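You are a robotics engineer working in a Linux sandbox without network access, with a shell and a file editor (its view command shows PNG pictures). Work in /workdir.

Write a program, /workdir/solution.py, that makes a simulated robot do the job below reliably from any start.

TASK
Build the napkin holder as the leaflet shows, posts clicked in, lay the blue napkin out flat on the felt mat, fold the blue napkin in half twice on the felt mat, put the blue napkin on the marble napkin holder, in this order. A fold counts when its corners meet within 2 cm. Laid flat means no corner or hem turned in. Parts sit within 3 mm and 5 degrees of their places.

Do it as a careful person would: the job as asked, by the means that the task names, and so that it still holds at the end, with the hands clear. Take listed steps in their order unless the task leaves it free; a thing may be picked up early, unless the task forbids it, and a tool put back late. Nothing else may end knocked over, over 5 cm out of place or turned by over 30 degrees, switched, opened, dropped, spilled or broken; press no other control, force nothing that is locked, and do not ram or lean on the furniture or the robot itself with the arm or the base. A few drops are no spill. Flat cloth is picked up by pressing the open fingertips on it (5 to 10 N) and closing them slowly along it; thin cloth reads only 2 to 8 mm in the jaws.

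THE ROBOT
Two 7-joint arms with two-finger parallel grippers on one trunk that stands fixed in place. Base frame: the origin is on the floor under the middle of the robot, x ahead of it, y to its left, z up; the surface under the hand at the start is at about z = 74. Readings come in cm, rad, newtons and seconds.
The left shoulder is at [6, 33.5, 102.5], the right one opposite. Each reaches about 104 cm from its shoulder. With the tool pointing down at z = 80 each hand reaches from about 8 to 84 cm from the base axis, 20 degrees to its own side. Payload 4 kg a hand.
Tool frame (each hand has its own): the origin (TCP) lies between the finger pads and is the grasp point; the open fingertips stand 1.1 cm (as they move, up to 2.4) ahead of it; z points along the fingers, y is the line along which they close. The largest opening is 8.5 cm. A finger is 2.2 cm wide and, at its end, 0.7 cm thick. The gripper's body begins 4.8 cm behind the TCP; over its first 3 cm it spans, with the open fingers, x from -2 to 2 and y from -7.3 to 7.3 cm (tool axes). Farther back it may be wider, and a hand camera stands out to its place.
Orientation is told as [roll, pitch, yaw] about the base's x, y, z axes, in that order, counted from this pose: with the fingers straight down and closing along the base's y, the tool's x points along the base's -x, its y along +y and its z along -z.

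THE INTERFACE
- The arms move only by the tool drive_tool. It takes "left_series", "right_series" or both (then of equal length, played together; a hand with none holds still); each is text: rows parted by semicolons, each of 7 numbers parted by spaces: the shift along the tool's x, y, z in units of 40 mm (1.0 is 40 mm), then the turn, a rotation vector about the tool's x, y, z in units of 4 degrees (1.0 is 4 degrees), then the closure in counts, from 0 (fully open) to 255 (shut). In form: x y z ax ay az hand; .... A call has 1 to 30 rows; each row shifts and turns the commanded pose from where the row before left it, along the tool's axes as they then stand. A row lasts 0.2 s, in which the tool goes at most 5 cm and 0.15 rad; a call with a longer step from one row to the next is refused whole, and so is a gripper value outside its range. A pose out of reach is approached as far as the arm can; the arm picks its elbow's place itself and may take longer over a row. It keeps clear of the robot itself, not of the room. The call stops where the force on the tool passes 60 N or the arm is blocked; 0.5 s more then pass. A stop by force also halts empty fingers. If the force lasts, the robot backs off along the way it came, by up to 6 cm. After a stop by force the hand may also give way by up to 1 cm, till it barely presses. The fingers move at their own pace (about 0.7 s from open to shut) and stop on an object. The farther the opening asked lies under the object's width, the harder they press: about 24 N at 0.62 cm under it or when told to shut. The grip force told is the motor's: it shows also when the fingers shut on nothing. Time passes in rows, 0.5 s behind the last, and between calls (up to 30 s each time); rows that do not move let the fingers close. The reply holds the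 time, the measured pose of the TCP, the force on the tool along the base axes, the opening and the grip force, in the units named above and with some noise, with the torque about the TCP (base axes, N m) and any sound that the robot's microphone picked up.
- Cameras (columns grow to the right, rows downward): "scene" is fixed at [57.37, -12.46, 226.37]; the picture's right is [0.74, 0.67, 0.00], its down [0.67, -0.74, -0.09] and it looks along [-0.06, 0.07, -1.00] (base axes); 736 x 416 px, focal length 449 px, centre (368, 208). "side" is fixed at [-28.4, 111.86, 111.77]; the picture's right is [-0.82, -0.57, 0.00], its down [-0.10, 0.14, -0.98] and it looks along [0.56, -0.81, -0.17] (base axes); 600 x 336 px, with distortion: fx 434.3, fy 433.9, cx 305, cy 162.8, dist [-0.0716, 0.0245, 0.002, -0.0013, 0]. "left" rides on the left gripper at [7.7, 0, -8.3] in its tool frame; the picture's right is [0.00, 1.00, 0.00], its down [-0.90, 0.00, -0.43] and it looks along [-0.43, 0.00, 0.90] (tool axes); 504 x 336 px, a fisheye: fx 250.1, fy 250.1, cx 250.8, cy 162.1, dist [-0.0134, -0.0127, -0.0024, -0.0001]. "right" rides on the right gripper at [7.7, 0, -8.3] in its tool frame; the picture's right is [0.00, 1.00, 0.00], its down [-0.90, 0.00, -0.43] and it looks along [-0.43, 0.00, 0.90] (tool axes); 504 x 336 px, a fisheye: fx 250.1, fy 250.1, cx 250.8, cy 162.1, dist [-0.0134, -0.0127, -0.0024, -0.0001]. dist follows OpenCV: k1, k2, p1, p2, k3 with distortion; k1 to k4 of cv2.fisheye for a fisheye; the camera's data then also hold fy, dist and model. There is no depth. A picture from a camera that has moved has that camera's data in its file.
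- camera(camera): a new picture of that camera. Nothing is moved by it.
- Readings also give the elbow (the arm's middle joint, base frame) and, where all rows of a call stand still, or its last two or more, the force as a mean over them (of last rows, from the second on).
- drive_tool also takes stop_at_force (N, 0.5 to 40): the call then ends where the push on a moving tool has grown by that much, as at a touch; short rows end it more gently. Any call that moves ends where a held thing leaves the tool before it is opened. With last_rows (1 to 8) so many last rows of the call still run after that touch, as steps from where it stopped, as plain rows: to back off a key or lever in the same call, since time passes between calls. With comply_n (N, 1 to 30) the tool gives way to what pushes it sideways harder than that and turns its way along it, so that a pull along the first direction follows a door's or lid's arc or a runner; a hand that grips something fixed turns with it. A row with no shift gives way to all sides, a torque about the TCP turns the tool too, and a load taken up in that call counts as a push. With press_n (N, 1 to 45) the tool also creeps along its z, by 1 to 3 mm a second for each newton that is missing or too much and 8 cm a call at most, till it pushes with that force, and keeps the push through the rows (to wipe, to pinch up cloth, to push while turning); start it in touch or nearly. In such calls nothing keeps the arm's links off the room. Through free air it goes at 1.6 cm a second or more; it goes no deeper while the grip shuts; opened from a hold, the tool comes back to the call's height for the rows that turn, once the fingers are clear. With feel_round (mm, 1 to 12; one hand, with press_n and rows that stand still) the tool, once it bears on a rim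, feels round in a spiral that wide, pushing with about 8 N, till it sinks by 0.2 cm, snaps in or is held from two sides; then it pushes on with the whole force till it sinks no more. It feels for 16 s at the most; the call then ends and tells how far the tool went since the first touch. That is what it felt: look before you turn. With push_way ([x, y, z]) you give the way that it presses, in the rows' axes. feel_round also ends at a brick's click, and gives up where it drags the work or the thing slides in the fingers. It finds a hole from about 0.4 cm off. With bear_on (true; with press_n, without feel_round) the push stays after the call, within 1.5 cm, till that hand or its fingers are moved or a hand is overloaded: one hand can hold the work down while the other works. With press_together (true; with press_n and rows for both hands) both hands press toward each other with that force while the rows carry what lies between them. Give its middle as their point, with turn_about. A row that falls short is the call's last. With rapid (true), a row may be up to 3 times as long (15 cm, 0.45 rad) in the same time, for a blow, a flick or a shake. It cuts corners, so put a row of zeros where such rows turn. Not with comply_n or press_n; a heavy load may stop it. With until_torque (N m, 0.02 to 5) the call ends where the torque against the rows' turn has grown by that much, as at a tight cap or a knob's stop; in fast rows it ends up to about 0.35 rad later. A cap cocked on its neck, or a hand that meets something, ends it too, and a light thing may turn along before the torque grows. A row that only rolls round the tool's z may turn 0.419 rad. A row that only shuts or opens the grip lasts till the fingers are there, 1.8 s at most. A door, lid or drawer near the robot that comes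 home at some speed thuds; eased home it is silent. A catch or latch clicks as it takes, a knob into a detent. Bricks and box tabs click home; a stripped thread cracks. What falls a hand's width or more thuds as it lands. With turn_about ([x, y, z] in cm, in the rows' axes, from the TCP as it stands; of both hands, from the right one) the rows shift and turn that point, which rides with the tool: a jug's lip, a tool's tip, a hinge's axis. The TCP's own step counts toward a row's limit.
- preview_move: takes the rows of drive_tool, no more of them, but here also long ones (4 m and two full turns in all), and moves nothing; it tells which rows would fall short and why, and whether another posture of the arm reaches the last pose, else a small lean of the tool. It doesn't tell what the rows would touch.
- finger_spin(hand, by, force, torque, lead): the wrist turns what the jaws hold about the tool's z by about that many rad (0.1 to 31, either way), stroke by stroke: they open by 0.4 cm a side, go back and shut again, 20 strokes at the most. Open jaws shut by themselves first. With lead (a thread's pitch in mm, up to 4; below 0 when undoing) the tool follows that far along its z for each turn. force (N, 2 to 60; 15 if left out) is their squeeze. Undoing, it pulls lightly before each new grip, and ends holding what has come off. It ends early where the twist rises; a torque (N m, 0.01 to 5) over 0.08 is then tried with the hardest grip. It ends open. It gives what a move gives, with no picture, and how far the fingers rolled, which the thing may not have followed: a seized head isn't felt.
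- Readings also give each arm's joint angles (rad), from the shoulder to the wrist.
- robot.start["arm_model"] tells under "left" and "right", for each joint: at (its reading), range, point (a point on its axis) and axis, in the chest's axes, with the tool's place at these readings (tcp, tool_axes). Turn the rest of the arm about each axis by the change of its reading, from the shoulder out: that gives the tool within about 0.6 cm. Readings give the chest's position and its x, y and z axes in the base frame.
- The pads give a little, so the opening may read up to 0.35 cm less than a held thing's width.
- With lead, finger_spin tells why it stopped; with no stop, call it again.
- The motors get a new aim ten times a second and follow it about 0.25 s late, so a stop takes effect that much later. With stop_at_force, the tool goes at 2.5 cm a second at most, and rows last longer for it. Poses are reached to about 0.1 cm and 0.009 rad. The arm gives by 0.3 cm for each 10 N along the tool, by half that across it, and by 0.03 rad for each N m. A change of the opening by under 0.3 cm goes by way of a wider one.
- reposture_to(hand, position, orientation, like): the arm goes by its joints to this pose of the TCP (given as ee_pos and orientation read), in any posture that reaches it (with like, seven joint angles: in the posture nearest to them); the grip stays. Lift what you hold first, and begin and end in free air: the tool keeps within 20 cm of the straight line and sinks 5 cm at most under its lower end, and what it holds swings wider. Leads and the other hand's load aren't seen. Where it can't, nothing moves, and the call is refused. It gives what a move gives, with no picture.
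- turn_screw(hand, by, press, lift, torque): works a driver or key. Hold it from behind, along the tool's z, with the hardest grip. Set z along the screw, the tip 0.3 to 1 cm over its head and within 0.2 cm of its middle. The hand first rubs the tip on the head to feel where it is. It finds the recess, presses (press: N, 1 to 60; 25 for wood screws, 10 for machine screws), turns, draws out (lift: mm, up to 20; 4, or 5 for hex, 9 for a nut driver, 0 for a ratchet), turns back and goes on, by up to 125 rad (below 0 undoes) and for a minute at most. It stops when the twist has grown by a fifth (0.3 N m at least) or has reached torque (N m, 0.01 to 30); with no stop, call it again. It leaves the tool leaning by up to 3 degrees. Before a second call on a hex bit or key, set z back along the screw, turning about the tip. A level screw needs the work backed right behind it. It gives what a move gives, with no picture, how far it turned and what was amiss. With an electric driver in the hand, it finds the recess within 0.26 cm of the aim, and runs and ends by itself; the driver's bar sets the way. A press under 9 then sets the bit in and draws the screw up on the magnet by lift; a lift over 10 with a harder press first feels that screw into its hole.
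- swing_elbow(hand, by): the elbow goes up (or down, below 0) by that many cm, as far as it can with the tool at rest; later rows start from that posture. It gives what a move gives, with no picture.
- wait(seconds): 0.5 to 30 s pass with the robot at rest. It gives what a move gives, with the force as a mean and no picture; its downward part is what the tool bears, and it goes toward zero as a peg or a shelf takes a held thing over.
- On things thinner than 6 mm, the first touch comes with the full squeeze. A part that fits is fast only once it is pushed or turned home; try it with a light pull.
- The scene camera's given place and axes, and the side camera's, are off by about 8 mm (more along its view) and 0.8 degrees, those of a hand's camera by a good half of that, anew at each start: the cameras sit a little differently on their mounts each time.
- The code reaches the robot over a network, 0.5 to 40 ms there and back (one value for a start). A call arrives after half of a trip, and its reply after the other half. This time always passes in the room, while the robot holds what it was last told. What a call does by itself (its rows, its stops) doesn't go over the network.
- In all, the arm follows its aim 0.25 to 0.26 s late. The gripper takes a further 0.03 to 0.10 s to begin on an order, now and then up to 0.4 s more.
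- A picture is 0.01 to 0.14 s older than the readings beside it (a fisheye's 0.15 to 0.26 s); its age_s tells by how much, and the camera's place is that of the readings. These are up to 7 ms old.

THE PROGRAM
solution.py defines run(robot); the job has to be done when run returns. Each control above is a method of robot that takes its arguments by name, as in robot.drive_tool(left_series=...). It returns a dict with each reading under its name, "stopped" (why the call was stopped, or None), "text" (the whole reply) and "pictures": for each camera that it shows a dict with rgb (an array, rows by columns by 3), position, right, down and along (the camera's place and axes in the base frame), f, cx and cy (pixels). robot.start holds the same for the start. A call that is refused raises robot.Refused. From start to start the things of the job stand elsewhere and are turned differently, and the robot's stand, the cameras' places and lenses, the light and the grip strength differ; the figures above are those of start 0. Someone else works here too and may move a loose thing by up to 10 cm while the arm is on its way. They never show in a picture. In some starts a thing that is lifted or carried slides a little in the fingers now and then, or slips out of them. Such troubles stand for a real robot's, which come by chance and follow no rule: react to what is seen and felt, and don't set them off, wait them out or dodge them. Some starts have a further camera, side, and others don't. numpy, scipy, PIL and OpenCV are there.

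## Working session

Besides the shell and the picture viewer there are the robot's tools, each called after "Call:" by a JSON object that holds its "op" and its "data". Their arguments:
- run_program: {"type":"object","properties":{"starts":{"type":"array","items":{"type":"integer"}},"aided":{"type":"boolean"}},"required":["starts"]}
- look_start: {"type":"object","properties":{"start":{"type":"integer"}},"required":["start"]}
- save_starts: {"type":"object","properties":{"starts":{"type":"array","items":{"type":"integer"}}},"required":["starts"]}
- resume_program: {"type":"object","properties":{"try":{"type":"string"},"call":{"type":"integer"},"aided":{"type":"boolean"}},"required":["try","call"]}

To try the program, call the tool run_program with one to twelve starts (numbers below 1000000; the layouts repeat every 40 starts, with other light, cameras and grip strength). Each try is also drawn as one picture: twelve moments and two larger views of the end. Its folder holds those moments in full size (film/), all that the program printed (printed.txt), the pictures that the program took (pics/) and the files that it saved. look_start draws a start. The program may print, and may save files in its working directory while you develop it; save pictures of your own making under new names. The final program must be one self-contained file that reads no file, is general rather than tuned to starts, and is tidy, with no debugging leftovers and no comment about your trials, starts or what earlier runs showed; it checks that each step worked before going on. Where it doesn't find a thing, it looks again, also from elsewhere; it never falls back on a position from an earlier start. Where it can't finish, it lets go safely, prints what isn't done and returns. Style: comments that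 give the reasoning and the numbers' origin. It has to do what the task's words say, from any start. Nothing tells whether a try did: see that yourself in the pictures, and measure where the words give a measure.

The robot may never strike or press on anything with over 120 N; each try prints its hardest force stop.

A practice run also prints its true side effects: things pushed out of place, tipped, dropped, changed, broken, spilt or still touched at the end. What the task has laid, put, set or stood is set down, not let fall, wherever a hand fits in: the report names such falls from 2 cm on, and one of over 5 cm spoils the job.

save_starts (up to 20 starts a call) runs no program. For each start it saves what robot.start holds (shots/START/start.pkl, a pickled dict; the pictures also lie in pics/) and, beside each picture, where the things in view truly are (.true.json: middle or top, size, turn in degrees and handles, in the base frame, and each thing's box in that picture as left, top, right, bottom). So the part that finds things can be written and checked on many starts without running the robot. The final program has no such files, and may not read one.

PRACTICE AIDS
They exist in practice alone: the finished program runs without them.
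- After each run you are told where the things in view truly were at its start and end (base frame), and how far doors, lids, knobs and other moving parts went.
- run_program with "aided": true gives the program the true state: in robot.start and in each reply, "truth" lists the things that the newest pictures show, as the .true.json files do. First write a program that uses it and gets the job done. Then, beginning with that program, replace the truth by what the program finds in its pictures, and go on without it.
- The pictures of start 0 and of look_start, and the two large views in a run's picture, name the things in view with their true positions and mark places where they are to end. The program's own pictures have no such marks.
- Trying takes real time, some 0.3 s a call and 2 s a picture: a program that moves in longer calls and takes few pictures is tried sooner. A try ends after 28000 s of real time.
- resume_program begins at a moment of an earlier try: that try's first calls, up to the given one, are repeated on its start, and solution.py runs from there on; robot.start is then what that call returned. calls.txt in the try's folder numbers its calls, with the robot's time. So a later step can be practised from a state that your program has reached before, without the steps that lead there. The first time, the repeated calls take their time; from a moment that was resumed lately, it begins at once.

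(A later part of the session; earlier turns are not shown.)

View /workdir/tmp/a.png

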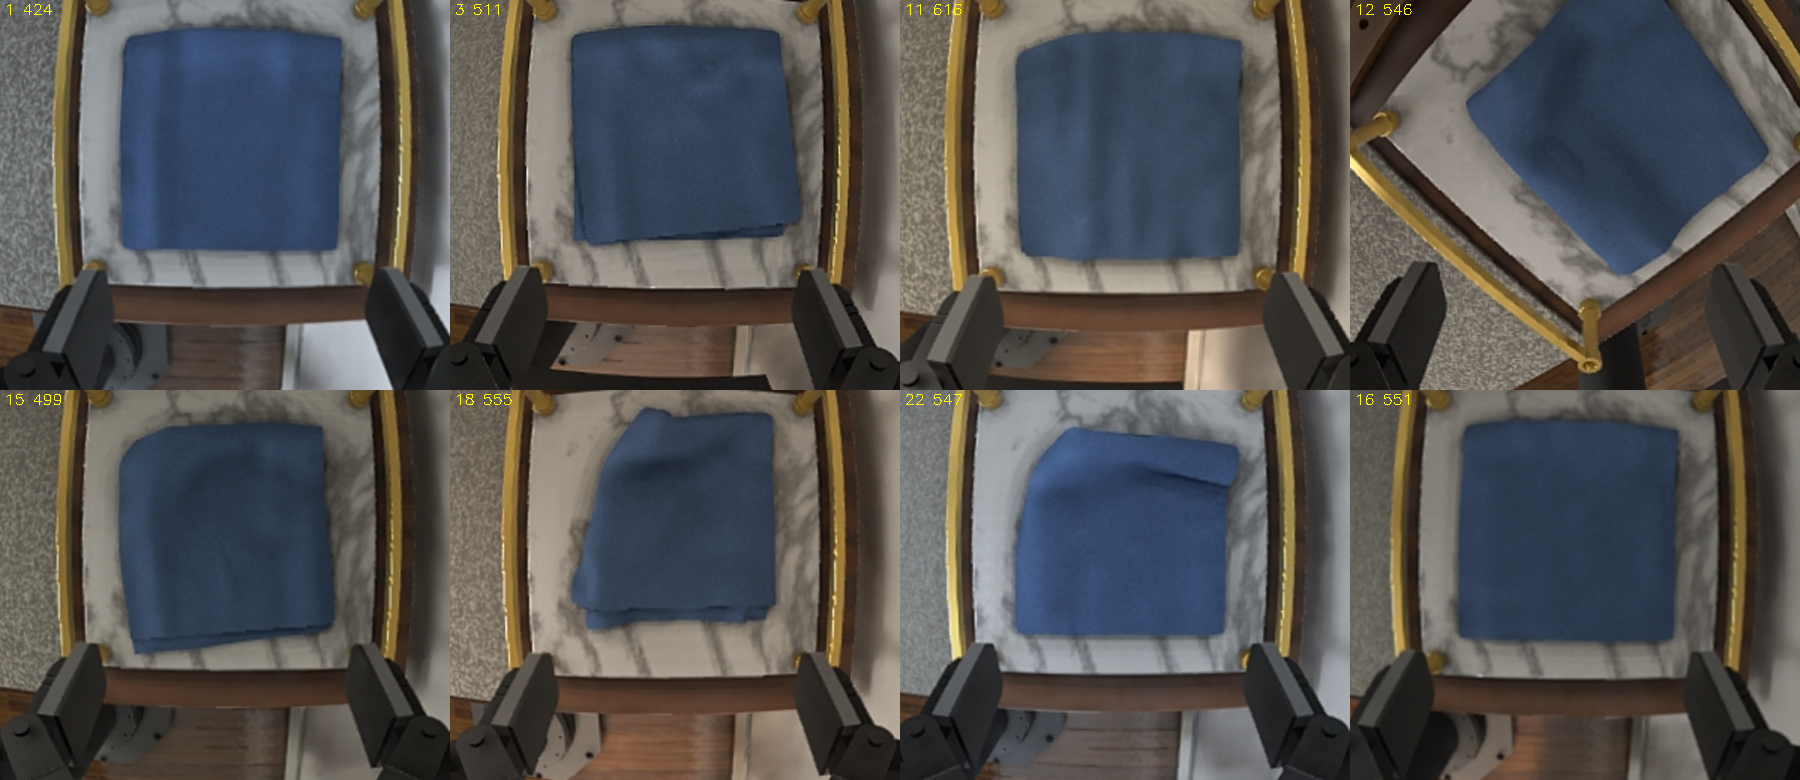

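```bash
cd /workdir; wc -l src/*; cat dev/F.sh; cat src/70_fold.py src/80_run.py
```

```text
    79 src/10_head.py
   236 src/20_motion.py
    21 src/25_cloth_motion.py
   188 src/30_vision.py
   298 src/35_parts.py
   105 src/37_outline.py
   121 src/40_work.py
   500 src/50_holder.py
   517 src/60_spread.py
   241 src/70_fold.py
    64 src/80_run.py
  2370 total
#!/bin/bash
cd /workdir; cat src/[1-8]*.py | grep -v '# DEV$' > solution.py; python -c "import solution" && grep -n -E "note\(|sys\.|keep\[|truth|gaps_now|napkin\(\)" solution.py; wc -l solution.py


# ---------------------------------------------------------------------------------------------
# Folding the napkin and putting it on the holder
# ---------------------------------------------------------------------------------------------

HALF = EDGE / 2
HEM_FLAP, BACK_FLAP = 4.8, 6.3  # so much cloth stands up between the jaws when they clamp the hems or the back
ELBOW_OUT = -0.5  # the third joint with the elbow swung outward
BEYOND = 1.4  # so far outside the edge the second finger waits


class Folder(Cloth):
    """A pinch takes the upper layer alone. To hold several, one hand pins them with one finger, the other
    hand raises their edge against that finger, and the second finger shuts on them: a clamp."""

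    def is_folded(self, outline, size):
        """Whether the napkin is a clean rectangle of this size.

        A layer that falls short by some length leaves the other one longer by half of it. One that
        is turned back shows its edges inside. A hand that still holds on dents and rumples its own end.
        """
        edges = outline.inner_edges
        for hand in self.side:
            edges = edges[np.linalg.norm(edges - self.fingertips(hand)[:2], axis=1) > 9]
        note('FOLDED?', self.bench.robot.n, outline.size, outline.share * EDGE ** 2 / np.prod(size), np.abs(outline.strays).max(), len(edges), napkin(), fold_gaps())  # DEV
        return (np.all(outline.size < np.array(size) + (1.5, 1.5 if size[1] < EDGE else 1.15)) and outline.share * EDGE ** 2 > 0.92 * np.prod(size)
                and len(edges) < 10 and (bool(self.side) or np.abs(outline.strays).max() < 1.25))

    def first_fold(self, outline):
        """Lift the napkin by the middles of its side hems: both halves hang alike, and are drawn down as one.

        The crease ends on the far side, and the right hand keeps its end. Returns the outline, or None.
        """
        arms, mat, box = self.arms, self.mat, outline.box
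        spots = {}
        for hand in HANDS:
            hem = outline.nearest((outline.end(1, SIDE[hand]) + outline.end(-1, SIDE[hand])) / 2)
            spots[hand] = (hem - box.left * SIDE[hand] * 1.3, tool(box.yaw + math.pi / 2))
            self.side[hand] = 0.0
        self.bench.rise("right", 92)
        arms.move({hand: (at(xy, 95), axes) for hand, (xy, axes) in spots.items()})
        arms.straighten("right", ELBOW_OUT)  # for the second fold, the left arm has to reach in under it
        self.pinch(spots)
        if not all(map(self.holds_firmly, HANDS)):
            self.unpinch(HANDS)
            return None
        span, axes = self.span(), tool(mat.yaw + math.pi / 2)
        crease = max(60 - mat.middle[0], 1.5)  # where both hands reach the second fold, with the hems on the mat
        aside = np.clip(mat.local(self.bench.holder.middle)[1] + 38.3, 1.3, 5)  # and the knuckles keep off the holder

        def both(ahead, height):
            return {hand: tips(at(mat.place(ahead, aside + SIDE[hand] * span / 2), MAT_Z + height), axes) for hand in HANDS}

        # The way down runs flat enough to keep the hems trailing, so that they can't curl under.
        if not (self.follow([both(0, 10), both(0, 20), both(crease - 22, 20)], 12, rest=4)
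                and self.follow([both(crease - back, height) for back, height in ((20, 16), (14, 9), (6, 3.5), (0, 0.7))],
                                10, rest=2)):
            return None
        self.slip_off("left", mat.ahead, 2.5)
        outline = self.overview("left", mat.place(crease - 15, 3), 100)
        return outline if self.is_folded(outline, (HALF, EDGE)) else None

    def slip_off(self, hand, direction, length, climb=0.0):
        """Open a hand while it moves on, so that the trailing finger doesn't push the cloth back."""
        position, axes = self.arms.aim[hand]
        self.arms.play({hand: [(position + at(direction, climb) * s, axes, grip_for(min(2 * s, 2.0)))
                               for s in np.arange(0.5, length + 0.1, 0.5)]}, lambda: True)
        self.lift_off([hand])
        del self.side[hand]

    def pin(self, hand, edge, inward, flap, axes, feed):
        """Bear on all layers with the inner finger, `flap` from their edge; the other one just clears the felt.

        The finger first slides inward by `feed` and takes the upper layer along, which has the
        shorter way round it when the edge is raised.
        """
        opening = flap + BEYOND
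        axes = tilt(axes, inward, -0.18 / opening)
        self.land({hand: (edge + inward * (flap - opening / 2 - feed), axes)}, opening, 2, hover=3.5)
        self.arms.shift(hand, at(inward * feed, 0), speed=2, press_n=2)
        self.arms.go(hand, rest=3, press_n=5.5, bear_on=True)
        note('PINNED', gaps_now(0))  # DEV

    def clamp(self, hand, inward, flap):
        """Shut the outer finger on the layers that stand up beside the pinning one."""
        arms, opening = self.arms, flap + BEYOND
        position, axes = arms.aim[hand]
        self.side[hand], path = 0.0, []
        for k in np.r_[np.linspace(0, 1, 3 + round(1.2 * opening))[1:], 1, 1, 1]:
            rise = tip_ahead(opening * (1 - k)) - tip_ahead(opening) + 0.25 * k ** 2
            path.append((position + at(inward * k * opening / 2, rise), axes, grip_for(opening * (1 - k))))
        arms.play({hand: path}, lambda: True)
        if arms.state[hand + "_grasp_force"] < 14:  # fingertips that rub on the felt can stall
            arms.shift(hand, UP * 0.15)
        self.squeeze([hand])
        note('SHUT', arms.opening("left"), arms.opening("right"), gaps_now(1))  # DEV
        return self.holds(hand)

    def second_fold(self, outline):
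        """Carry the right half over onto the left one, by the crease's end and both near corners."""
        arms = self.arms
        near_right, near_left = outline.end(-1, -1), outline.end(-1, 1)
        hem = Frame(near_right, heading(near_left - near_right) - math.pi / 2)
        width, left, ahead = norm(near_left - near_right), at(hem.left, 0), at(hem.ahead, 0)
        pin, held = at(hem.place(2.4, HEM_FLAP), MAT_Z + 0.1), self.fingertips("right")

        def turned(part):
            """The right hand turns half round with its end of the crease; at first it leans away from the left one."""
            return tilt(tool(hem.yaw + math.pi * (0.5 - part)), hem.ahead, -10 * DEG * (1 - part))

        def clamping(askew, trailing=0):
            """The left hand leans back, under the right forearm."""
            return tilt(tool(hem.yaw + askew, 20 * DEG), -hem.left, trailing * DEG)

        # The jaws stand askew toward the corner, as far as the arm reaches, so that the corner rises with the hem.
        askew = next((a for a in np.array([25, 20, 15]) * DEG
                      if arm_shape("left", *tips(pin - left * 2.5, clamping(a)))[0] < 72.3), 10 * DEG)
        inward, flap = way(hem.yaw + math.pi / 2 + askew), HEM_FLAP / math.cos(askew) + 0.4
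        arms.straighten("left", ELBOW_OUT / 2, 0.3)
        arms.go("right", *tips(held + UP * 0.6, turned(0)), speed=8)
        arms.go("left", *tips(at(hem.place(2.4, 18), MAT_Z + 4), clamping(askew), grip_for(flap + BEYOND)))
        self.pin("left", pin[:2] - inward * flap, inward, flap, clamping(askew), 1.0)
        reach = norm(pin - held)  # the right hand swings round the pin and keeps the cloth taut
        raised = [{"right": tips(pin + left * s + UP * z + ahead * math.sqrt(reach ** 2 - s ** 2 - z ** 2), turned(part))}
                  for s, z, part in ((-0.5, 4, 0), (2.5, 7.5, 0.2), (5.5, 9, 0.4), (9 - (HEM_FLAP - 2.8) / 2, 8, 0.5))]
        if not (self.follow(raised, 8, rest=2) and self.clamp("left", inward, flap)):
            self.side.setdefault("left", 0.0)
            return None
        # Each grip goes to its mirror image. The left hand soon lets its fingers trail, which takes
        # its wrist out of the right arm's way.
        starts = {"left": pin[:2], "right": held[:2]}
        ends = {hand: xy + hem.left * (width + 0.3 - 2 * hem.local(xy)[1]) for hand, xy in starts.items()}
        ends["left"] = ends["left"] - hem.ahead * 0.4  # the flap falls a little ahead of the jaws
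        goals = []
        for k, height, part, skew, trailing in ((0.25, 7.5, 0.5, 0.5, 12), (0.5, 9.5, 0.65, 0, 18), (0.75, 5.5, 0.9, -0.6, 23),
                                                (0.92, 2.4, 1, -1, 25), (1, 1.7, 1, -1, 25)):
            places = {hand: at(starts[hand] + (ends[hand] - starts[hand]) * k, MAT_Z + height) for hand in HANDS}
            places["right"] -= ahead * 1.2 * min(1, (part - 0.5) * 2)  # the ridge in its jaws has turned round too
            leans = [tilt(turned(part), way(outward("right", places["right"])), lean * DEG) for lean in range(0, 31, 5)]
            goals.append({"left": tips(places["left"], clamping(askew * skew, trailing)),
                          "right": tips(places["right"], min(leans, key=lambda axes: strain("right", *tips(places["right"], axes))))})
        if not self.follow(goals, 10, rest=2):
            return None
        note('DOWN2', self.bench.robot.n, HEM_FLAP, askew / DEG, gaps_now(1))  # DEV
        self.slip_off("left", hem.left, flap, 0.35)
        self.slip_off("right", hem.ahead, 2.5)
        note('OFF2', gaps_now(0))  # DEV
        # The jaws leave the upper layer slack, so it is wiped from the back toward the corners.
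        self.wipe("left", {"right": (hem.place(2.2, width / 2 + 2.4), tilt(tool(hem.yaw - math.pi / 2), hem.left, 20 * DEG)),
                           "left": (hem.place(1.9, width - 6.5), tool(hem.yaw))}, hem.place(1.5, width + 1.5))
        self.bench.park("right")
        self.bench.find_base()
        outline = self.overview("left", hem.place(7, width * 0.75), 94)
        return outline if self.is_folded(outline, (HALF, HALF)) else None

    def clamp_back(self, outline):
        """Clamp all four layers with the right hand; the left one raises the back by its near end."""
        arms, box = self.arms, outline.box
        back = outline.nearest((outline.end(-1, -1) + outline.end(1, -1)) / 2) + box.ahead * 0.5
        spot = outline.nearest(outline.end(-1, -1) + box.ahead * 2.0) + box.left * (2.6 - PINCH / 2)
        helping, holding = tilt(tool(box.yaw + math.pi, -25 * DEG), box.left, 3 * DEG), tool(box.yaw, -5 * DEG)
        arms.straighten("left", SWIVEL["left"], 0.3)
        arms.go("left", *tips(at(spot, MAT_Z + 7), helping, grip_for(PINCH)))
        arms.go("right", *tips(at(back - box.left * 12 + box.ahead * 3, MAT_Z + 14), holding, 0))
        self.pin("right", back, box.left, BACK_FLAP, holding, 1.5)
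        # The inner finger pushes a little toward the hems, or the pinch would draw the upper layer from them.
        self.side["left"] = 0.0
        self.pinch({"left": (spot, helping)}, 5, at(box.left, 0) * (PINCH / 2 + 0.6))
        note('HELP', gaps_now(0))  # DEV
        start = arms.aim["left"][0]
        raised = [{"left": (start + at(box.left * left + box.ahead * ahead, up), None)}
                  for left, ahead, up in ((0.3, 0.2, 2), (1.5, 0.6, 3.8), (3.1, 1.0, 4.6))]
        clamped = self.follow(raised, 6, rest=2) and self.clamp("right", box.left, BACK_FLAP)
        self.side.setdefault("right", 0.0)
        arms.go("left", grip=grip_for(2.5), rest=1)
        del self.side["left"]
        arms.shift("left", at(-box.ahead * 2.5, 3), speed=12)
        arms.shift("left", at(box.left * 12, 3), speed=15)  # out from under the right arm
        self.bench.park("left")
        return clamped

    def put_on_holder(self, outline):
        """Carry the folded napkin by its back to the holder and draw it down on the marble. True if it lies well.

        Cloth catches on the rails, so it comes in between the near posts. It first hangs beyond the
        table, whose edge then turns all its hems back alike.
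        """
        arms, holder = self.arms, self.bench.holder
        if not self.clamp_back(outline):
            return False
        start, yaw = self.fingertips("right"), outline.box.yaw
        lifted = [(start + at(outline.box.left * left, up), tool(yaw)) for left, up in ((1, 3.5), (2, 8.5))]
        lifted += [(at(self.mat.place(-3, 3), MAT_Z + 15), tool(yaw)), (at(holder.place(0, 24), 100), tool(holder.yaw))]
        axes = tool(holder.yaw - math.pi / 2)  # turned this way, the layer that lay on top is drawn over the table

        def over(ahead, z, lean=0.0):
            """The line runs 7 mm right of the middle, as the side with the hems spreads wider."""
            return at(holder.place(ahead, -0.7), z), tilt(axes, -holder.ahead, lean * DEG)

        for way_points, speed in ((lifted, 10), ([over(-8, 102), over(-22, 100, 25), over(-22, 80, 25)], 18),
                                  ([over(-16, 79, 15), over(-10, 78.5, 5), over(3.8, MARBLE_Z + 1)], 7)):
            if not self.follow([{"right": tips(*pose)} for pose in way_points], speed, rest=2):
                return False
            note('STAGE', gaps_now(0))  # DEV
        note('DOWN3', self.bench.robot.n, gaps_now(1))  # DEV
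        # The hand wipes forward as it rises, so that the flap falls that way.
        position = arms.aim["right"][0]
        arms.play({"right": [(position + at(holder.ahead * ahead, up), tilt(axes, -holder.ahead, lean * DEG), grip_for(opening))
                             for ahead, up, lean, opening in ((0.5, 0.2, 7, 1.2), (1.2, 0.5, 14, 1.8), (1.8, 1.4, 15, 2), (2.6, 2.7, 15, 2),
                                                              (3.6, 4, 15, 2), (4.8, 5, 15, 2), (6, 6, 15, 2), (7, 7.5, 15, 2))]},
                  lambda: True)
        del self.side["right"]
        outline = self.on_holder()
        return bool(outline) and self.is_folded(outline, (HALF, HALF)) and np.abs(holder.local(outline.rim)).max() < MARBLE_HALF

    def on_holder(self):
        """The outline of what lies on the marble."""
        holder = self.bench.holder
        self.bench.rise("right", 92)
        view = self.bench.look_at("right", at(holder.middle, MARBLE_Z), 96, holder.yaw, 20 * DEG, 0)
        outline = find_napkin([view], holder.middle, 20, MARBLE_Z + 0.3)
        note('PUT', outline and holder.local(outline.box.middle), outline and outline.box.yaw / DEG)  # DEV
        return outline

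    def fetch_back(self):
        """If the napkin lies on the holder, bring it to the mat again."""
        holder = self.bench.holder
        self.bench.park("left")
        for depth in (0.0, 1.5, 3.0):
            outline = self.on_holder()
            cells = outline.cells[np.abs(holder.local(outline.cells)).max(1) < 9] if outline else []
            if len(cells) * 0.15 ** 2 < 25:
                return
            xy = holder.place(*np.clip(holder.local(cells.mean(0)) + (depth, 0), -4, 4))
            self.side["right"] = 0.0
            self.arms.go("right", *tips(at(xy, 90), tool(holder.yaw), grip_for(PINCH)))
            self.pinch({"right": (xy, tool(holder.yaw))})
            if self.holds("right"):
                self.draw_out("right")
            self.release(["right"])


# ---------------------------------------------------------------------------------------------
# The job
# ---------------------------------------------------------------------------------------------

STEPS = ("build the holder", "lay the napkin flat", "fold it once", "fold it twice", "put it on the holder")


class Job:
    def __init__(self, robot):
        self.bench, self.done = Bench(robot), 0  # how many of the steps stand done
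        self.fitter = self.cloth = None

    def work(self):
        bench = self.bench
        bench.get_ready()
        bench.survey()
        for self.fitter in (PostFitter(bench), RailFitter(bench)):
            self.fitter.fit_all()
        note('BUILT', bench.robot.n, bench.arms.state['clock'])  # DEV
        bench.find_base()
        bench.park("right")
        bench.true_camera("left")
        for _ in range(5):
            self.done = 1
            if self.handle_napkin():
                return
            self.cloth.let_go()
            if self.done == 4:
                self.cloth.fetch_back()
        raise Failed("the napkin did not keep its folds")

    def handle_napkin(self):
        """One go at the napkin. Each step looks at what it did; after a miss, all starts from laying it flat."""
        self.cloth = Spreader(self.bench)
        outline = self.cloth.spread()
        note('FLAT', self.bench.robot.n, self.bench.arms.state['clock'])  # DEV
        self.done, self.cloth = 2, Folder(self.bench)
        for step in (self.cloth.first_fold, self.cloth.second_fold, self.cloth.put_on_holder):
            outline = step(outline)
            if not outline:
                return False
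            self.done += 1
        return True

    def stand_back(self):
        """Put down whatever is still held, and take the hands away."""
        if self.cloth:
            self.cloth.let_go()
        elif self.fitter and self.fitter.holds(0.5):
            self.fitter.set_down()
        for hand in HANDS:
            self.bench.park(hand)


def run(robot):
    job = Job(robot)
    for part in (job.work, job.stand_back):
        try:
            part()
        except (Failed, robot.Refused) as trouble:
            print("Stopped:", trouble)
    print("Not done: " + ", ".join(STEPS[job.done:]) if job.done < len(STEPS) else "All steps are done.")
```

```bash
cd /workdir; cat src/60_spread.py
```

```text
# ---------------------------------------------------------------------------------------------
# Handling the napkin
# ---------------------------------------------------------------------------------------------

PINCH = 3.6  # opening from which flat cloth buckles up into a ridge that the jaws can hold
# A corner is pinched so that this ridge runs along one hem and out through the other, where it is free
# to rise. The middle between the fingers keeps so far from these hems that both stand wholly on cloth.
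FROM_HEM, FROM_SIDE = 2.9, 1.5
WIPE_N = 2.0
# The knuckles, the finger links and the camera's housing, in the tool's axes.
HAND_HULL = np.array([(x, y * side, z) for side in (-1, 1)
                      for x, y, z in ((-2, 7.3, -4.8), (2, 7.3, -4.8), (0, 4.5, -1), (10.5, 2.5, -7))])
Pinch = namedtuple("Pinch", "cost xy axes side")
# Where a corner is to go, the heading of the cloth from it there, and the side (1 is left) of the
# corner's middle line on which the hem lies that is to be held.
Goal = namedtuple("Goal", "xy runs hem")


class Cloth:
    """What the hands can do with cloth."""

    def __init__(self, bench):
        self.bench, self.arms, self.mat = bench, bench.arms, bench.mat
        self.side = {}  # for each hand that is shut on cloth: its camera's side, counted from the way the cloth runs

    def holds(self, hand):
        """Cloth reads 0.8 mm or more, empty jaws under 0.3 mm."""
        return hand in self.side and 0.045 < self.arms.opening(hand) < 1.6

    def holds_firmly(self, hand):
        """A ridge that reaches well up between the pads reads 1.5 mm or more."""
        return self.holds(hand) and self.arms.opening(hand) > 0.145

    def overview(self, hand, xy, z=116):
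        """The napkin's outline, looked for from elsewhere too if it isn't seen whole at the given place."""
        bench, mat = self.bench, self.mat
        bench.rise(hand, 88)
        self.arms.straighten(hand, SWIVEL[hand], 0.6)
        for place in (xy, mat.place(2, 25 if hand == "left" else -5), mat.place(8, 5)):
            views = [bench.look_at(hand, at(place, MAT_Z), z, mat.yaw, 20 * DEG, 0)]
            outline = find_napkin(views, mat.place(2, 3), (32, 54), MAT_Z + 0.2)
            if outline and len(outline.cut):
                views.append(bench.look_at(hand, at((place + outline.cut.mean(0)) / 2, MAT_Z), z, mat.yaw, 20 * DEG))
                outline = find_napkin(views, mat.place(2, 3), (32, 54), MAT_Z + 0.2)
            if outline and outline.share > 0.08:
                note('OUTLINE', outline.share, mat.local(outline.box.middle), outline.size, outline.box.yaw / DEG, outline.dent, [round(c.angle / DEG) for c in outline.corners], napkin())  # DEV
                return outline
        raise Failed("the napkin was not found")

    def cramped(self, position, axes):
        """How deep the hand would reach into the space of the holder's rails and posts."""
        points = position + HAND_HULL @ axes.T
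        depth = np.c_[SOCKET_OFF + 1.6 - np.abs(self.bench.holder.local(points)), RAIL_SEATED_Z + 2 - points[:, 2]]
        return max(0.0, depth.min(1).max())

    def pinch_pose(self, hand, corner, goal, deeper=0.0):
        """Where and how to pinch a corner.

        Where the arm's range or the holder forbid the best pose, the ridge runs along the other hem or askew.
        """
        turning = wrap(goal.runs - heading(corner.inward)) - outward(hand, goal.xy) + outward(hand, corner.xy)
        narrowing = (FROM_HEM + PINCH / 2) / math.tan(np.clip(corner.angle, 60 * DEG, 90 * DEG))
        options = []
        for hem, half, askew in itertools.product((1, -1), (0, math.pi), (0, 20 * DEG, -20 * DEG)):
            along = heading(corner.inward) + hem * corner.angle / 2
            xy = Frame(corner.xy, along).place(FROM_SIDE + narrowing + deeper + abs(askew), -hem * (FROM_HEM + deeper))
            side = along + half + askew
            pose = tips(at(xy, MAT_Z), level(hand, at(xy, MAT_Z), side))
            wound = wrap(side - outward(hand, xy))
            cost = (self.bench.trouble(hand, *pose) + 5 * self.cramped(*pose) + 3 * abs(askew) + 0.05 * half
                    + 1.5 * (hem != goal.hem) + 4 * max(0, max(abs(wound), abs(wound + turning)) - 140 * DEG)
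                    + 5 * (not self.is_level_under(xy, side)))
            options.append(Pinch(cost, xy, pose[1], hem * 45 * DEG + half + askew))
        return min(options, key=lambda option: option.cost)

    def is_level_under(self, xy, side):
        """Whether both fingers stand on one level there: a finger jams on the mat's edge."""
        spots = [Frame(xy, side).place(a, b) for a in (-0.9, 0.9) for b in (-2.3, 2.3)]
        return len({self.bench.floor(spot) for spot in spots}) == 1

    def close_look(self, hand, corner, goal):
        """The same corner seen from close by, or None if the napkin is no longer there."""
        floor = self.bench.floor(corner.xy)
        side = heading(self.pinch_pose(hand, corner, goal).axes[:, 0])
        self.bench.rise(hand, 86)
        view = self.bench.look_at(hand, at(corner.xy + corner.inward, floor), 88, side, 10 * DEG, 0)
        outline = find_napkin([view], corner.xy, 10, floor + 0.25)
        if outline is None:
            return None
        near = [other for other in outline.corners if norm(other.xy - corner.xy) < 2.5]
        if near:
            return min(near, key=lambda other: norm(other.xy - corner.xy))
        return corner if outline.covers(corner.xy + corner.inward * 2)[0] else None

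    def land(self, spots, opening, force, hover=6.0):
        """Bring the fingertips down on {hand: (xy, axes)} till each feels a force."""
        floors = {hand: self.bench.floor(xy) for hand, (xy, _) in spots.items()}
        for hand in spots:
            self.bench.rise(hand, floors[hand] + hover)
        for height, speed in ((hover, 20), (1.6, 10)):
            self.arms.move({hand: (at(xy, floors[hand] + height) - tip_ahead(opening) * axes[:, 2], axes, grip_for(opening))
                            for hand, (xy, axes) in spots.items()}, speed=speed)
        for hand in spots:
            self.arms.shift(hand, -UP * 2.8, speed=3, stop_at_force=force)

    def pinch(self, spots, force=8, drift=np.zeros(3)):
        """Press the open fingertips on the cloth at {hand: (xy, axes)} and close them slowly.

        The hand moves by `drift` as they close, so that one finger can stay where it is.
        """
        arms = self.arms
        self.land(spots, PINCH, 3)
        steps = np.r_[0, 0, np.linspace(0, 1, 9), 1]  # smaller steps would go by way of wider openings
        arms.play({hand: [(arms.aim[hand][0] + drift * k, arms.aim[hand][1], grip_for(PINCH * (1 - k))) for k in steps]
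                   for hand in spots}, press_n=force)
        arms.move({hand: (arms.position(hand) + UP * 0.3, None) for hand in spots}, rest=2)
        self.squeeze(spots)
        note('PINCHED', {hand[0]: arms.opening(hand) for hand in spots})  # DEV

    def squeeze(self, hands):
        """Jaws that met a thick wad are left with a few N once it collapses. They are told to shut anew."""
        arms = self.arms
        for _ in range(2):
            soft = [hand for hand in hands if arms.state[hand + "_grasp_force"] < 14 and arms.opening(hand) > 0.045]
            if soft:
                arms.play({hand: [(*arms.aim[hand], grip) for grip in (grip_for(arms.opening(hand) + 0.35), 255, 255, 255)]
                           for hand in soft}, lambda: True)
                note('SQUEEZED', [(arms.opening(hand), arms.state[hand + "_grasp_force"]) for hand in soft])  # DEV

    def unpinch(self, hands, slide=0.0, spread=0.0):
        """Undo pinches: bear on the cloth and open, so that the outer finger spreads the ridge toward the hem.

        The inner finger stays where it is, or follows by `slide` and draws the cloth behind it straight.
        Two hands also move apart by `spread`: a slack hem between them would roll under.
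        """
        arms, paths = self.arms, {}
        for hand in hands:
            arms.shift(hand, -UP * 2.0, speed=3, stop_at_force=2)
        for hand in hands:
            position, axes = arms.aim[hand]
            closing = at(unit(axes[:2, 1]), 0)
            out = closing * np.clip(-2 * closing[:2] @ way(self.runs(hand)), -1, 1)
            apart = at(unit((position - np.mean([arms.aim[other][0] for other in hands], axis=0))[:2]), 0) * spread
            paths[hand] = [(position + apart * (0.6 + 0.4 * k) + out * (2.1 + slide) * k, axes, grip_for(4.2 * k))
                           for k in np.r_[0, np.linspace(0, 1, 10), 1]]
            del self.side[hand]
        arms.play(paths, lambda: True, press_n=4)
        self.lift_off(hands)

    def wipe(self, hand, spots, end):
        """One hand holds the napkin down while the other wipes it taut, from its place in {hand: (xy, axes)} to `end`.

        Shut fingertips drag the upper layer till its slack is gone, then slide over it and lay its edge flat.
        The push is kept along the fingers, so they should stand square to the stroke.
        """
        arms, other = self.arms, HANDS[hand == "left"]
        self.land({other: spots[other]}, 0.0, 2, hover=4)
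        arms.go(other, rest=3, press_n=9, bear_on=True)
        self.land({hand: spots[hand]}, 0.0, 1.5, hover=4)
        arms.shift(hand, at(end - spots[hand][0], 0), speed=4, press_n=WIPE_N)
        note('WIPED', arms.force(hand), arms.force(other), gaps_now(0))  # DEV
        self.lift_off(HANDS)

    def take_corners(self, corners, goals):
        """Pinch {hand: corner}, again and deeper where the jaws get no firm hold. True if all hold cloth."""
        for deeper in (0.0, 0.4, 1.0):
            loose, spots = [hand for hand in corners if not self.holds_firmly(hand)], {}
            if deeper:
                self.unpinch(loose)
            for hand in loose:
                corner = self.close_look(hand, corners[hand], goals[hand])
                note('CORNER', hand, corner and (corner.xy.round(1).tolist(), round(heading(corner.inward) / DEG), round(corner.angle / DEG)), corner and corner_off(corner.xy))  # DEV
                if corner is None:
                    return False
                cost, xy, axes, self.side[hand] = self.pinch_pose(hand, corner, goals[hand], deeper)
                note('POSE', cost, round(self.side[hand] / DEG), goals[hand].hem)  # DEV
                spots[hand] = (xy, axes)
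                self.arms.go(hand, *tips(at(xy, 84), axes, grip_for(PINCH)))
            self.pinch(spots)
            if all(map(self.holds_firmly, corners)):
                break
        return all(map(self.holds, corners))

    def fingertips(self, hand):
        position, axes = self.arms.pose(hand)
        return position + 2.45 * axes[:, 2]

    def runs(self, hand):
        """The heading in which the cloth runs from the hand that holds it."""
        axes = self.arms.aim[hand][1]
        upright = turn(unit(np.cross(axes[:, 2], -UP)) * math.acos(np.clip(-axes[2, 2], -1, 1))) @ axes
        return heading(upright[:, 0]) - self.side[hand]

    def span(self):
        return norm((self.fingertips("left") - self.fingertips("right"))[:2])

    def follow(self, goals, speed, rest=0):
        """Move through goals with cloth in the hands; False if it is lost or an arm balks."""
        def held():
            return all(map(self.holds, goals[0]))

        return (held() and self.arms.move(goals, speed=speed, rest=rest, still_held=held) and held()
                and all(norm(self.arms.position(hand) - goal[0]) < 4 for hand, goal in goals[-1].items()))

    def carry(self, ways, speed=15, rest=0, lean=easy):
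        """The same for [{hand: (place of the fingertips, heading of the cloth from them)}]."""
        return self.follow([{hand: tips(position, lean(hand, position, runs + self.side[hand]))
                             for hand, (position, runs) in goal.items()} for goal in ways], speed, rest)

    def let_go(self):
        """Put down what the hands hold, open them and lift them off."""
        arms, mat = self.arms, self.mat
        hanging = [hand for hand in HANDS if self.holds(hand) and self.fingertips(hand)[2] > MAT_Z + 3]
        if len(hanging) == 1:
            hand, other = hanging[0], HANDS[hanging[0] == "left"]
            self.release([other])
            self.bench.park(other)
            self.draw_out(hand)
        elif hanging:
            middle = (self.fingertips("left") + self.fingertips("right")) / 2
            back = mat.place(*np.clip(mat.local(middle), (-5, 0), (5, 20))) - middle[:2]
            arms.move([{hand: (arms.aim[hand][0] + at(back, down), None) for hand in HANDS}
                       for down in (0, MAT_Z + 3 - middle[2])], speed=12)
        self.release(HANDS)

    def draw_out(self, hand):
        """Let the napkin hang from one hand and draw it down toward that hand's side.

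        The left hand has room for 14 cm of drag. The napkin hangs up to 48 cm.
        """
        mat, runs = self.mat, self.mat.yaw - SIDE[hand] * math.pi / 2
        ahead = max(-6.0, 50 - mat.middle[0])
        if hand == "left":
            up, down = ((12, 49.5), (-15, 52.5)), ((-2, 47), (14, 35), (45, 3.5), (49, 1.5))
        else:
            up, down = ((5, 51), (30, 51)), ((22, 45), (-13, 6), (-15, 1.5))
        now = self.fingertips(hand)
        clear = 126 if self.mat.local(now)[1] < -20 else 98  # over the holder, it must first hang clear of the rails
        up, down = ([at(mat.place(ahead, left), MAT_Z + height) for left, height in part] for part in (up, down))
        return (self.carry([{hand: (position, runs)} for position in [at(now, max(now[2], clear))] + up], speed=20, rest=3)
                and self.carry([{hand: (position, runs)} for position in down]))

    def release(self, hands):
        """Open the hands that are shut and lift them off."""
        arms = self.arms
        hands = [hand for hand in hands if self.side.pop(hand, None) is not None]
        if hands:
            arms.move({hand: (None, None, grip_for(PINCH)) for hand in hands}, rest=1)
            self.lift_off(hands)

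    def lift_off(self, hands):
        self.arms.move({hand: (self.bench.above(hand, self.arms.aim[hand][0][2] + 7), None) for hand in hands}, speed=12)


# ---------------------------------------------------------------------------------------------
# Laying the napkin out
# ---------------------------------------------------------------------------------------------

class Track(Frame):
    """A way along which both hands draw the napkin down, from `first` to `last`."""

    def __init__(self, middle, yaw, first, last):
        super().__init__(middle, yaw)
        self.first, self.last = first, last

    def goal(self, hand, ahead=0.0, span=EDGE, runs=135 * DEG):
        """Where a hand is on this way, with the cloth running off at the angle `runs` from it."""
        side = SIDE[hand] * (1 if self.ahead[0] > 0 else -1)
        return Goal(self.place(ahead, side * span / 2), self.yaw - side * runs, side)
< truncated lines 272-283 >
...lear of the leaflet; hung by a diagonal, it keeps left of the leaflet and the holder.
        self.forward = Track(mat.middle, mat.yaw, -24, min(13.6, 74.5 - mat.middle[0]))
        self.backward = Track(mat.middle, mat.yaw + math.pi, -18.5, 15.0)
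        self.diagonal = Track(mat.place(0, 13), mat.yaw + math.pi, -20, 13)

    def spread(self):
        """Work on the napkin till it lies flat on the mat; returns its outline."""
        bench, mat = self.bench, self.mat
        bench.park("right")
        outline, held_at = self.overview("left", mat.place(0, 15)), []
        wiped = smoothed = stuck = 0
        for _ in range(30):
            if self.is_flat(outline):
                return outline
            ears, before, hem = self.dog_ears(outline, held_at), outline.share, None
            try:
                if ears and wiped < 2:
                    wiped += 1
                    self.wipe_out(outline, ears[wiped % len(ears)])
                elif smoothed < 2 and self.nearly_flat(outline):
                    smoothed += 1
                    self.smooth(outline)
                else:
                    hem = self.best_hem(outline, held_at) if stuck < 4 else None
                    wiped, smoothed, stuck = 0, 0, stuck if hem else 0
                    held_at = self.lay_by_hem(*hem) if hem else self.unravel(outline)
                    note('DONE', bool(held_at), self.bench.robot.n, self.arms.state['clock'])  # DEV
            except bench.robot.Refused:
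                held_at = []
            self.let_go()
            bench.park("right")
            outline = self.overview("left", mat.place(-4, 2))
            if hem:  # laying it down by hems gets four goes, fewer if they make it worse; then it is hung up anew
                stuck += 2 if outline.share < max(0.7, before - 0.05) else 1
        raise Failed("the napkin does not lie flat")

    def is_flat(self, outline):
        """A corner turned in is blunt and shortens a diagonal; a hem turned in shortens or dents a side."""
        ends = outline.ends
        side, diagonal = (np.linalg.norm(ends - np.roll(ends, k, axis=0), axis=1).min() for k in (1, 2))
        on_mat = np.all(np.abs(self.mat.local(outline.rim)) < MAT_HALF)
        note('FLAT?', outline.share, side, diagonal, outline.dent, on_mat, [outline.has_corner(end, 1, 74, 104) for end in ends].count(True))  # DEV
        return (on_mat and outline.share > 0.945 and outline.dent < 0.9
                and side > EDGE - 1.9 and diagonal > EDGE * math.sqrt(2) - 2.6
                and all(outline.has_corner(end, 1, 74, 104) or self.curls_up(end) for end in ends))

    def curls_up(self, end):
        """A tip that merely curls up is blunt from above too, but shows again when seen at 45 degrees from inside."""
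        mat = self.mat
        inside = mat.place(*(mat.local(end) - np.sign(mat.local(end)) * (8, 26)))
        seen = find_napkin([self.bench.look_at("left", at(inside, MAT_Z), 92, mat.yaw, 20 * DEG, 0)], end, 10, MAT_Z + 0.2)
        note('CURL', end, seen and [round(c.angle / DEG) for c in seen.corners if norm(c.xy - end) < 3], napkin())  # DEV
        return bool(seen) and seen.has_corner(end, 3, 60, 102)

    def dog_ears(self, outline, held_at):
        """The blunt corners of a napkin that is open otherwise, as their signs along and across it.

        Those just held are left out: they tend to be tucked under, and fall open when they trail.
        """
        ears = []
        for signs in itertools.product((-1, 1), repeat=2):
            end = outline.end(*signs)
            if (not outline.has_corner(end, 1, 74, 104) and all(norm(end - xy) > 9 for xy in held_at)
                    and np.all(np.abs(self.mat.local(end)) < MAT_HALF)):
                ears.append(signs)
        return ears if outline.share > 0.88 and outline.dent < 2.4 else []

    def wipe_out(self, outline, signs):
        """Wipe from the napkin's middle over one corner."""
        hand, other = HANDS[::signs[1]]
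        corner = outline.box.place(*(outline.size * signs / 2))
        anchor = outline.box.place(-2, -3 * signs[1])
        start = corner + unit(anchor - corner) * 9
        spots = {name: (xy, easy(name, at(xy, MAT_Z), self.mat.yaw + 60 * DEG)) for name, xy in ((hand, start), (other, anchor))}
        note('EAR', signs, self.bench.robot.n, crowding({name: tips(at(xy, MAT_Z), axes) for name, (xy, axes) in spots.items()}))  # DEV
        self.bench.rise("right", 92)
        self.arms.move({name: tips(at(xy, 88), axes, 255) for name, (xy, axes) in spots.items()})
        self.wipe(hand, spots, corner)

    def nearly_flat(self, outline):
        """Whether each corner lies open and within a short slide of its place, and no hem is rolled far under."""
        for signs in itertools.product((-1, 1), repeat=2):
            end = outline.end(*signs)
            if norm(self.mat.local(end) - np.array(signs) * EDGE / 2) > 6.5 or not outline.has_corner(end, 1.5, 62, 116):
                return False
        return outline.share > 0.86 and outline.dent < 2.4

    def smooth(self, outline):
        """Slide the corners out to those of a true square with shut fingertips, which draws out the slack."""
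        arms, mat = self.arms, self.mat
        off = mat.local(outline.box.middle)
        middle = np.clip(off, -1.0, 1.0)
        first = -1 if off[0] > 0 else 1  # pull the napkin toward the mat's middle rather than push it
        for ahead in (first, -first):
            if ahead != first:
                self.bench.park("right")
                outline = self.overview("left", mat.place(-4, 0))
                if self.is_flat(outline):
                    return
            spots, slides = {}, {}
            for hand in HANDS:
                signs = np.array([ahead, SIDE[hand]])
                end = outline.end(*signs)
                xy = end + unit(outline.cells[np.linalg.norm(outline.cells - end, axis=1) < 5].mean(0) - end) * 2.2
                slides[hand] = at(mat.place(*(middle + signs * EDGE / 2)) - end, 0)
                spots[hand] = (xy, easy(hand, at(xy + slides[hand][:2] / 2, MAT_Z), mat.yaw + 60 * DEG))
            note('SMOOTH', ahead, *slides.values())  # DEV
            self.bench.rise("right", 92)
            arms.move({hand: tips(at(xy, 88), axes, 255) for hand, (xy, axes) in spots.items()})
            self.land(spots, 0.0, 2)
            arms.move({hand: (arms.aim[hand][0] + slides[hand], None) for hand in HANDS}, speed=4, press_n=3)
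            self.lift_off(HANDS)

    def best_hem(self, outline, held_at):
        """Two corners that look like the ends of one hem, by hand, and the track to lay them down on.

        Those last held are the least likely to lie open. The same face stays up on either track, so
        that the pinched corners don't roll over.
        """
        options = []
        for a, b in itertools.permutations(filter(self.can_pinch, outline.corners), 2):
            moving = left_of(unit(b.xy - a.xy))  # from the cloth across the hem; seen this way, a lies on the left
            if 27 < norm(b.xy - a.xy) < 39.5 and np.mean((outline.cells - a.xy) @ moving > 2) < 0.06:
                onward = abs(wrap(heading(moving) - self.mat.yaw)) < 112 * DEG
                track, corners = (self.forward, dict(zip(HANDS, (a, b)))) if onward else (self.backward, dict(zip(HANDS, (b, a))))
                pinches = {hand: self.pinch_pose(hand, corner, track.goal(hand)) for hand, corner in corners.items()}
                cost = (abs(norm(b.xy - a.xy) - EDGE + 1) / 4 + 0.4 * abs(wrap(heading(moving) - track.yaw))
                        + 0.5 * crowding({hand: tips(at(pinch.xy, MAT_Z), pinch.axes) for hand, pinch in pinches.items()}))
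                for hand, corner in corners.items():
                    cost += (abs(corner.angle - 90 * DEG) / (20 * DEG) + 0.4 * pinches[hand].cost
                             + 0.6 * any(norm(corner.xy - xy) < 8 for xy in held_at))
                options.append((cost, corners, track))
        note('HEMS', [(round(o[0], 1), round(o[2].yaw / DEG), [self.mat.local(c.xy).round().tolist() for c in o[1].values()]) for o in options])  # DEV
        options = [option for option in options if option[0] < 9]
        return min(options, key=lambda option: option[0])[1:] if options and outline.share > 0.46 else None

    def can_pinch(self, corner):
        """Whether there is level table under this corner, away from the holder."""
        spot = corner.xy + corner.inward * 3.3
        ahead, left = self.mat.local(spot)
        return (-19.5 < ahead < 24 and -20 < left < 48.5
                and any(self.is_level_under(spot, heading(corner.inward) + hem * corner.angle / 2) for hem in (1, -1)))

    def unravel(self, outline):
        """From any heap to a napkin laid down by two neighbouring corners. Returns where they lie, or []."""
        mat, bench = self.mat, self.bench
        goal = Goal(mat.place(0, 15), mat.yaw - math.pi / 2, 1)

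        def merit(corner):
            """The farther out a tip lies, the likelier it is a true corner."""
            pinch = self.pinch_pose("left", corner, goal)
            poses = {"left": tips(at(pinch.xy, MAT_Z), pinch.axes), "right": self.arms.aim["right"]}
            return norm(corner.xy - outline.middle) - pinch.cost - 3 * crowding(poses)

        ends = [corner for corner in outline.corners if self.can_pinch(corner) and corner.angle < 115 * DEG]
        corner = max(ends, key=merit, default=Corner(outline.middle + mat.left * 3, -mat.left, math.pi))
        for tries_left in (2, 1, 0):
            if not (self.take_corners({"left": corner}, {"left": goal}) and self.draw_out("left")):
                return []
            outline = self.overview("right", mat.place(-5, 8), 108)
            held = self.fingertips("left")[:2]
            corner = outline.tip(unit(outline.middle - held))
            span = norm(corner.xy - held) - FROM_HEM
            note('SINGLE', span, corner.angle / DEG, corner_off(corner.xy), corner_off(held))  # DEV
            if self.can_pinch(corner) and (span > 34.5 and 60 * DEG < corner.angle < 110 * DEG or not tries_left):
                break
            self.release(["left"])
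            bench.park("right")
        else:
            return []
        if not self.take_corners({"right": corner}, {"right": self.forward.goal("right")}):
            return []
        # The farthest that a corner of a square can hang below a chord that starts at its neighbour.
        hang = min(EDGE ** 2 / (self.span() + 3), EDGE - 2)
        if not (self.hang_up(self.diagonal, self.span() - 1, hang, 90 * DEG) and self.draw_down(self.diagonal, hang, 90 * DEG)):
            return []
        self.release(["left"])
        corner = self.overview("left", mat.place(0, 18), 108).tip(mat.ahead)
        length = norm(corner.xy - self.fingertips("right")[:2])
        note('APEX', length, corner.angle / DEG, corner_off(corner.xy), corner_off(self.fingertips("right")))  # DEV
        # Two layers may lie there; set well inside the hems, the fingers take the upper one alone.
        if 24 < length < EDGE + 2 and self.take_corners({"left": corner}, {"left": self.forward.goal("left")}):
            return self.lay_out(self.forward)
        return []

    def both(self, track, ahead, height, span, runs):
        goals = {hand: track.goal(hand, ahead, span, runs) for hand in HANDS}
        return {hand: (at(goal.xy, MAT_Z + height), goal.runs) for hand, goal in goals.items()}

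    def hang_up(self, track, span, hang, runs):
        """Lift the napkin between both hands till it hangs free over the start of a track."""
        now = {hand: self.fingertips(hand)[:2] for hand in HANDS}
        middle = (now["left"] + now["right"]) / 2
        turned = wrap(heading(now["left"] - now["right"]) - heading(track.goal("left").xy - track.goal("right").xy))
        slack = min(self.span() - 2, span)
        ways = [{hand: (at(now[hand] + unit(middle - now[hand]), MAT_Z + 10), self.runs(hand)) for hand in HANDS}]
        # It swings round over the middle of the mat, away from the leaflet and the rails.
        over = self.mat.place(*np.clip(self.mat.local(middle), (-6, 2), (2, 20)))
        for place, k, height in (((middle + over) / 2, 0.7, 0.6), (over, 0.35, 0.9), (over, 0.0, 1.05)):
            swung = self.both(Track(place, track.yaw, 0, 0), 0, hang * height, slack, runs)
            ways.append({hand: (at(place, 0) + turn(UP * turned * k) @ (position - at(place, 0)), cloth + turned * k)
                         for hand, (position, cloth) in swung.items()})
        return self.carry(ways) and self.carry([self.both(track, track.first, hang + 2.5, span, runs)], speed=12, rest=3)

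    def draw_down(self, track, hang, runs, low=0.7):
        """Lay the hanging napkin along a track, a little flatter than 45 degrees so that its end trails."""
        span, travel = self.span(), min(track.last - track.first, hang + 8)
        steps = ((0, 1), (0.28, 0.75), (0.53, 0.5), (0.75, 0.25), (0.95, 0))
        ways = [self.both(track, track.first + travel * k, hang * height + max(0.7, low * (1 - height)), span, runs)
                for k, height in steps]
        return self.carry(ways + [self.both(track, track.last, low, span, runs)], speed=12)

    def lay_by_hem(self, corners, track):
        self.bench.rise("left", 90)
        return self.lay_out(track) if self.take_corners(corners, {hand: track.goal(hand) for hand in HANDS}) else []

    def lay_out(self, track):
        """Hang the napkin up by the hem between the hands, stretch that and lay it down. Returns where they let go."""
        arms, hang, runs = self.arms, EDGE - FROM_HEM - PINCH / 2, 135 * DEG
        longest = EDGE - 2 * FROM_SIDE + 1.5
        if not self.hang_up(track, min(self.span() - 1, longest - 4), hang, runs):
            return []
        # A hem pulls with 1.5 N when it is straight, and a firm pinch holds 4 N.
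        apart = at(unit((self.fingertips("left") - self.fingertips("right"))[:2]), 0) * (longest - self.span()) / 2
        arms.move({hand: (arms.aim[hand][0] + apart * SIDE[hand], None) for hand in HANDS}, speed=0.7, stop_at_force=1.5)
        note('LAY', round(track.yaw / DEG), self.span(), arms.force("left"), arms.force("right"), arms.opening("left"), arms.opening("right"))  # DEV
        arms.move({hand: (arms.aim[hand][0] - unit(apart) * 0.2 * SIDE[hand], None) for hand in HANDS})
        # The strip beyond the pinches hangs down. It stays off the felt, and meets it on a short way back.
        if not (self.draw_down(track, hang, runs, low=2.0)
                and self.carry([self.both(track, track.last - 1.3, 0.6, self.span(), runs)], speed=6, lean=level)):
            return []
        held_at = [self.fingertips(hand)[:2] for hand in HANDS]
        note('LAID', self.bench.robot.n, gaps_now(1))  # DEV
        self.unpinch(HANDS, slide=1.2, spread=1.0)
        return held_at
```

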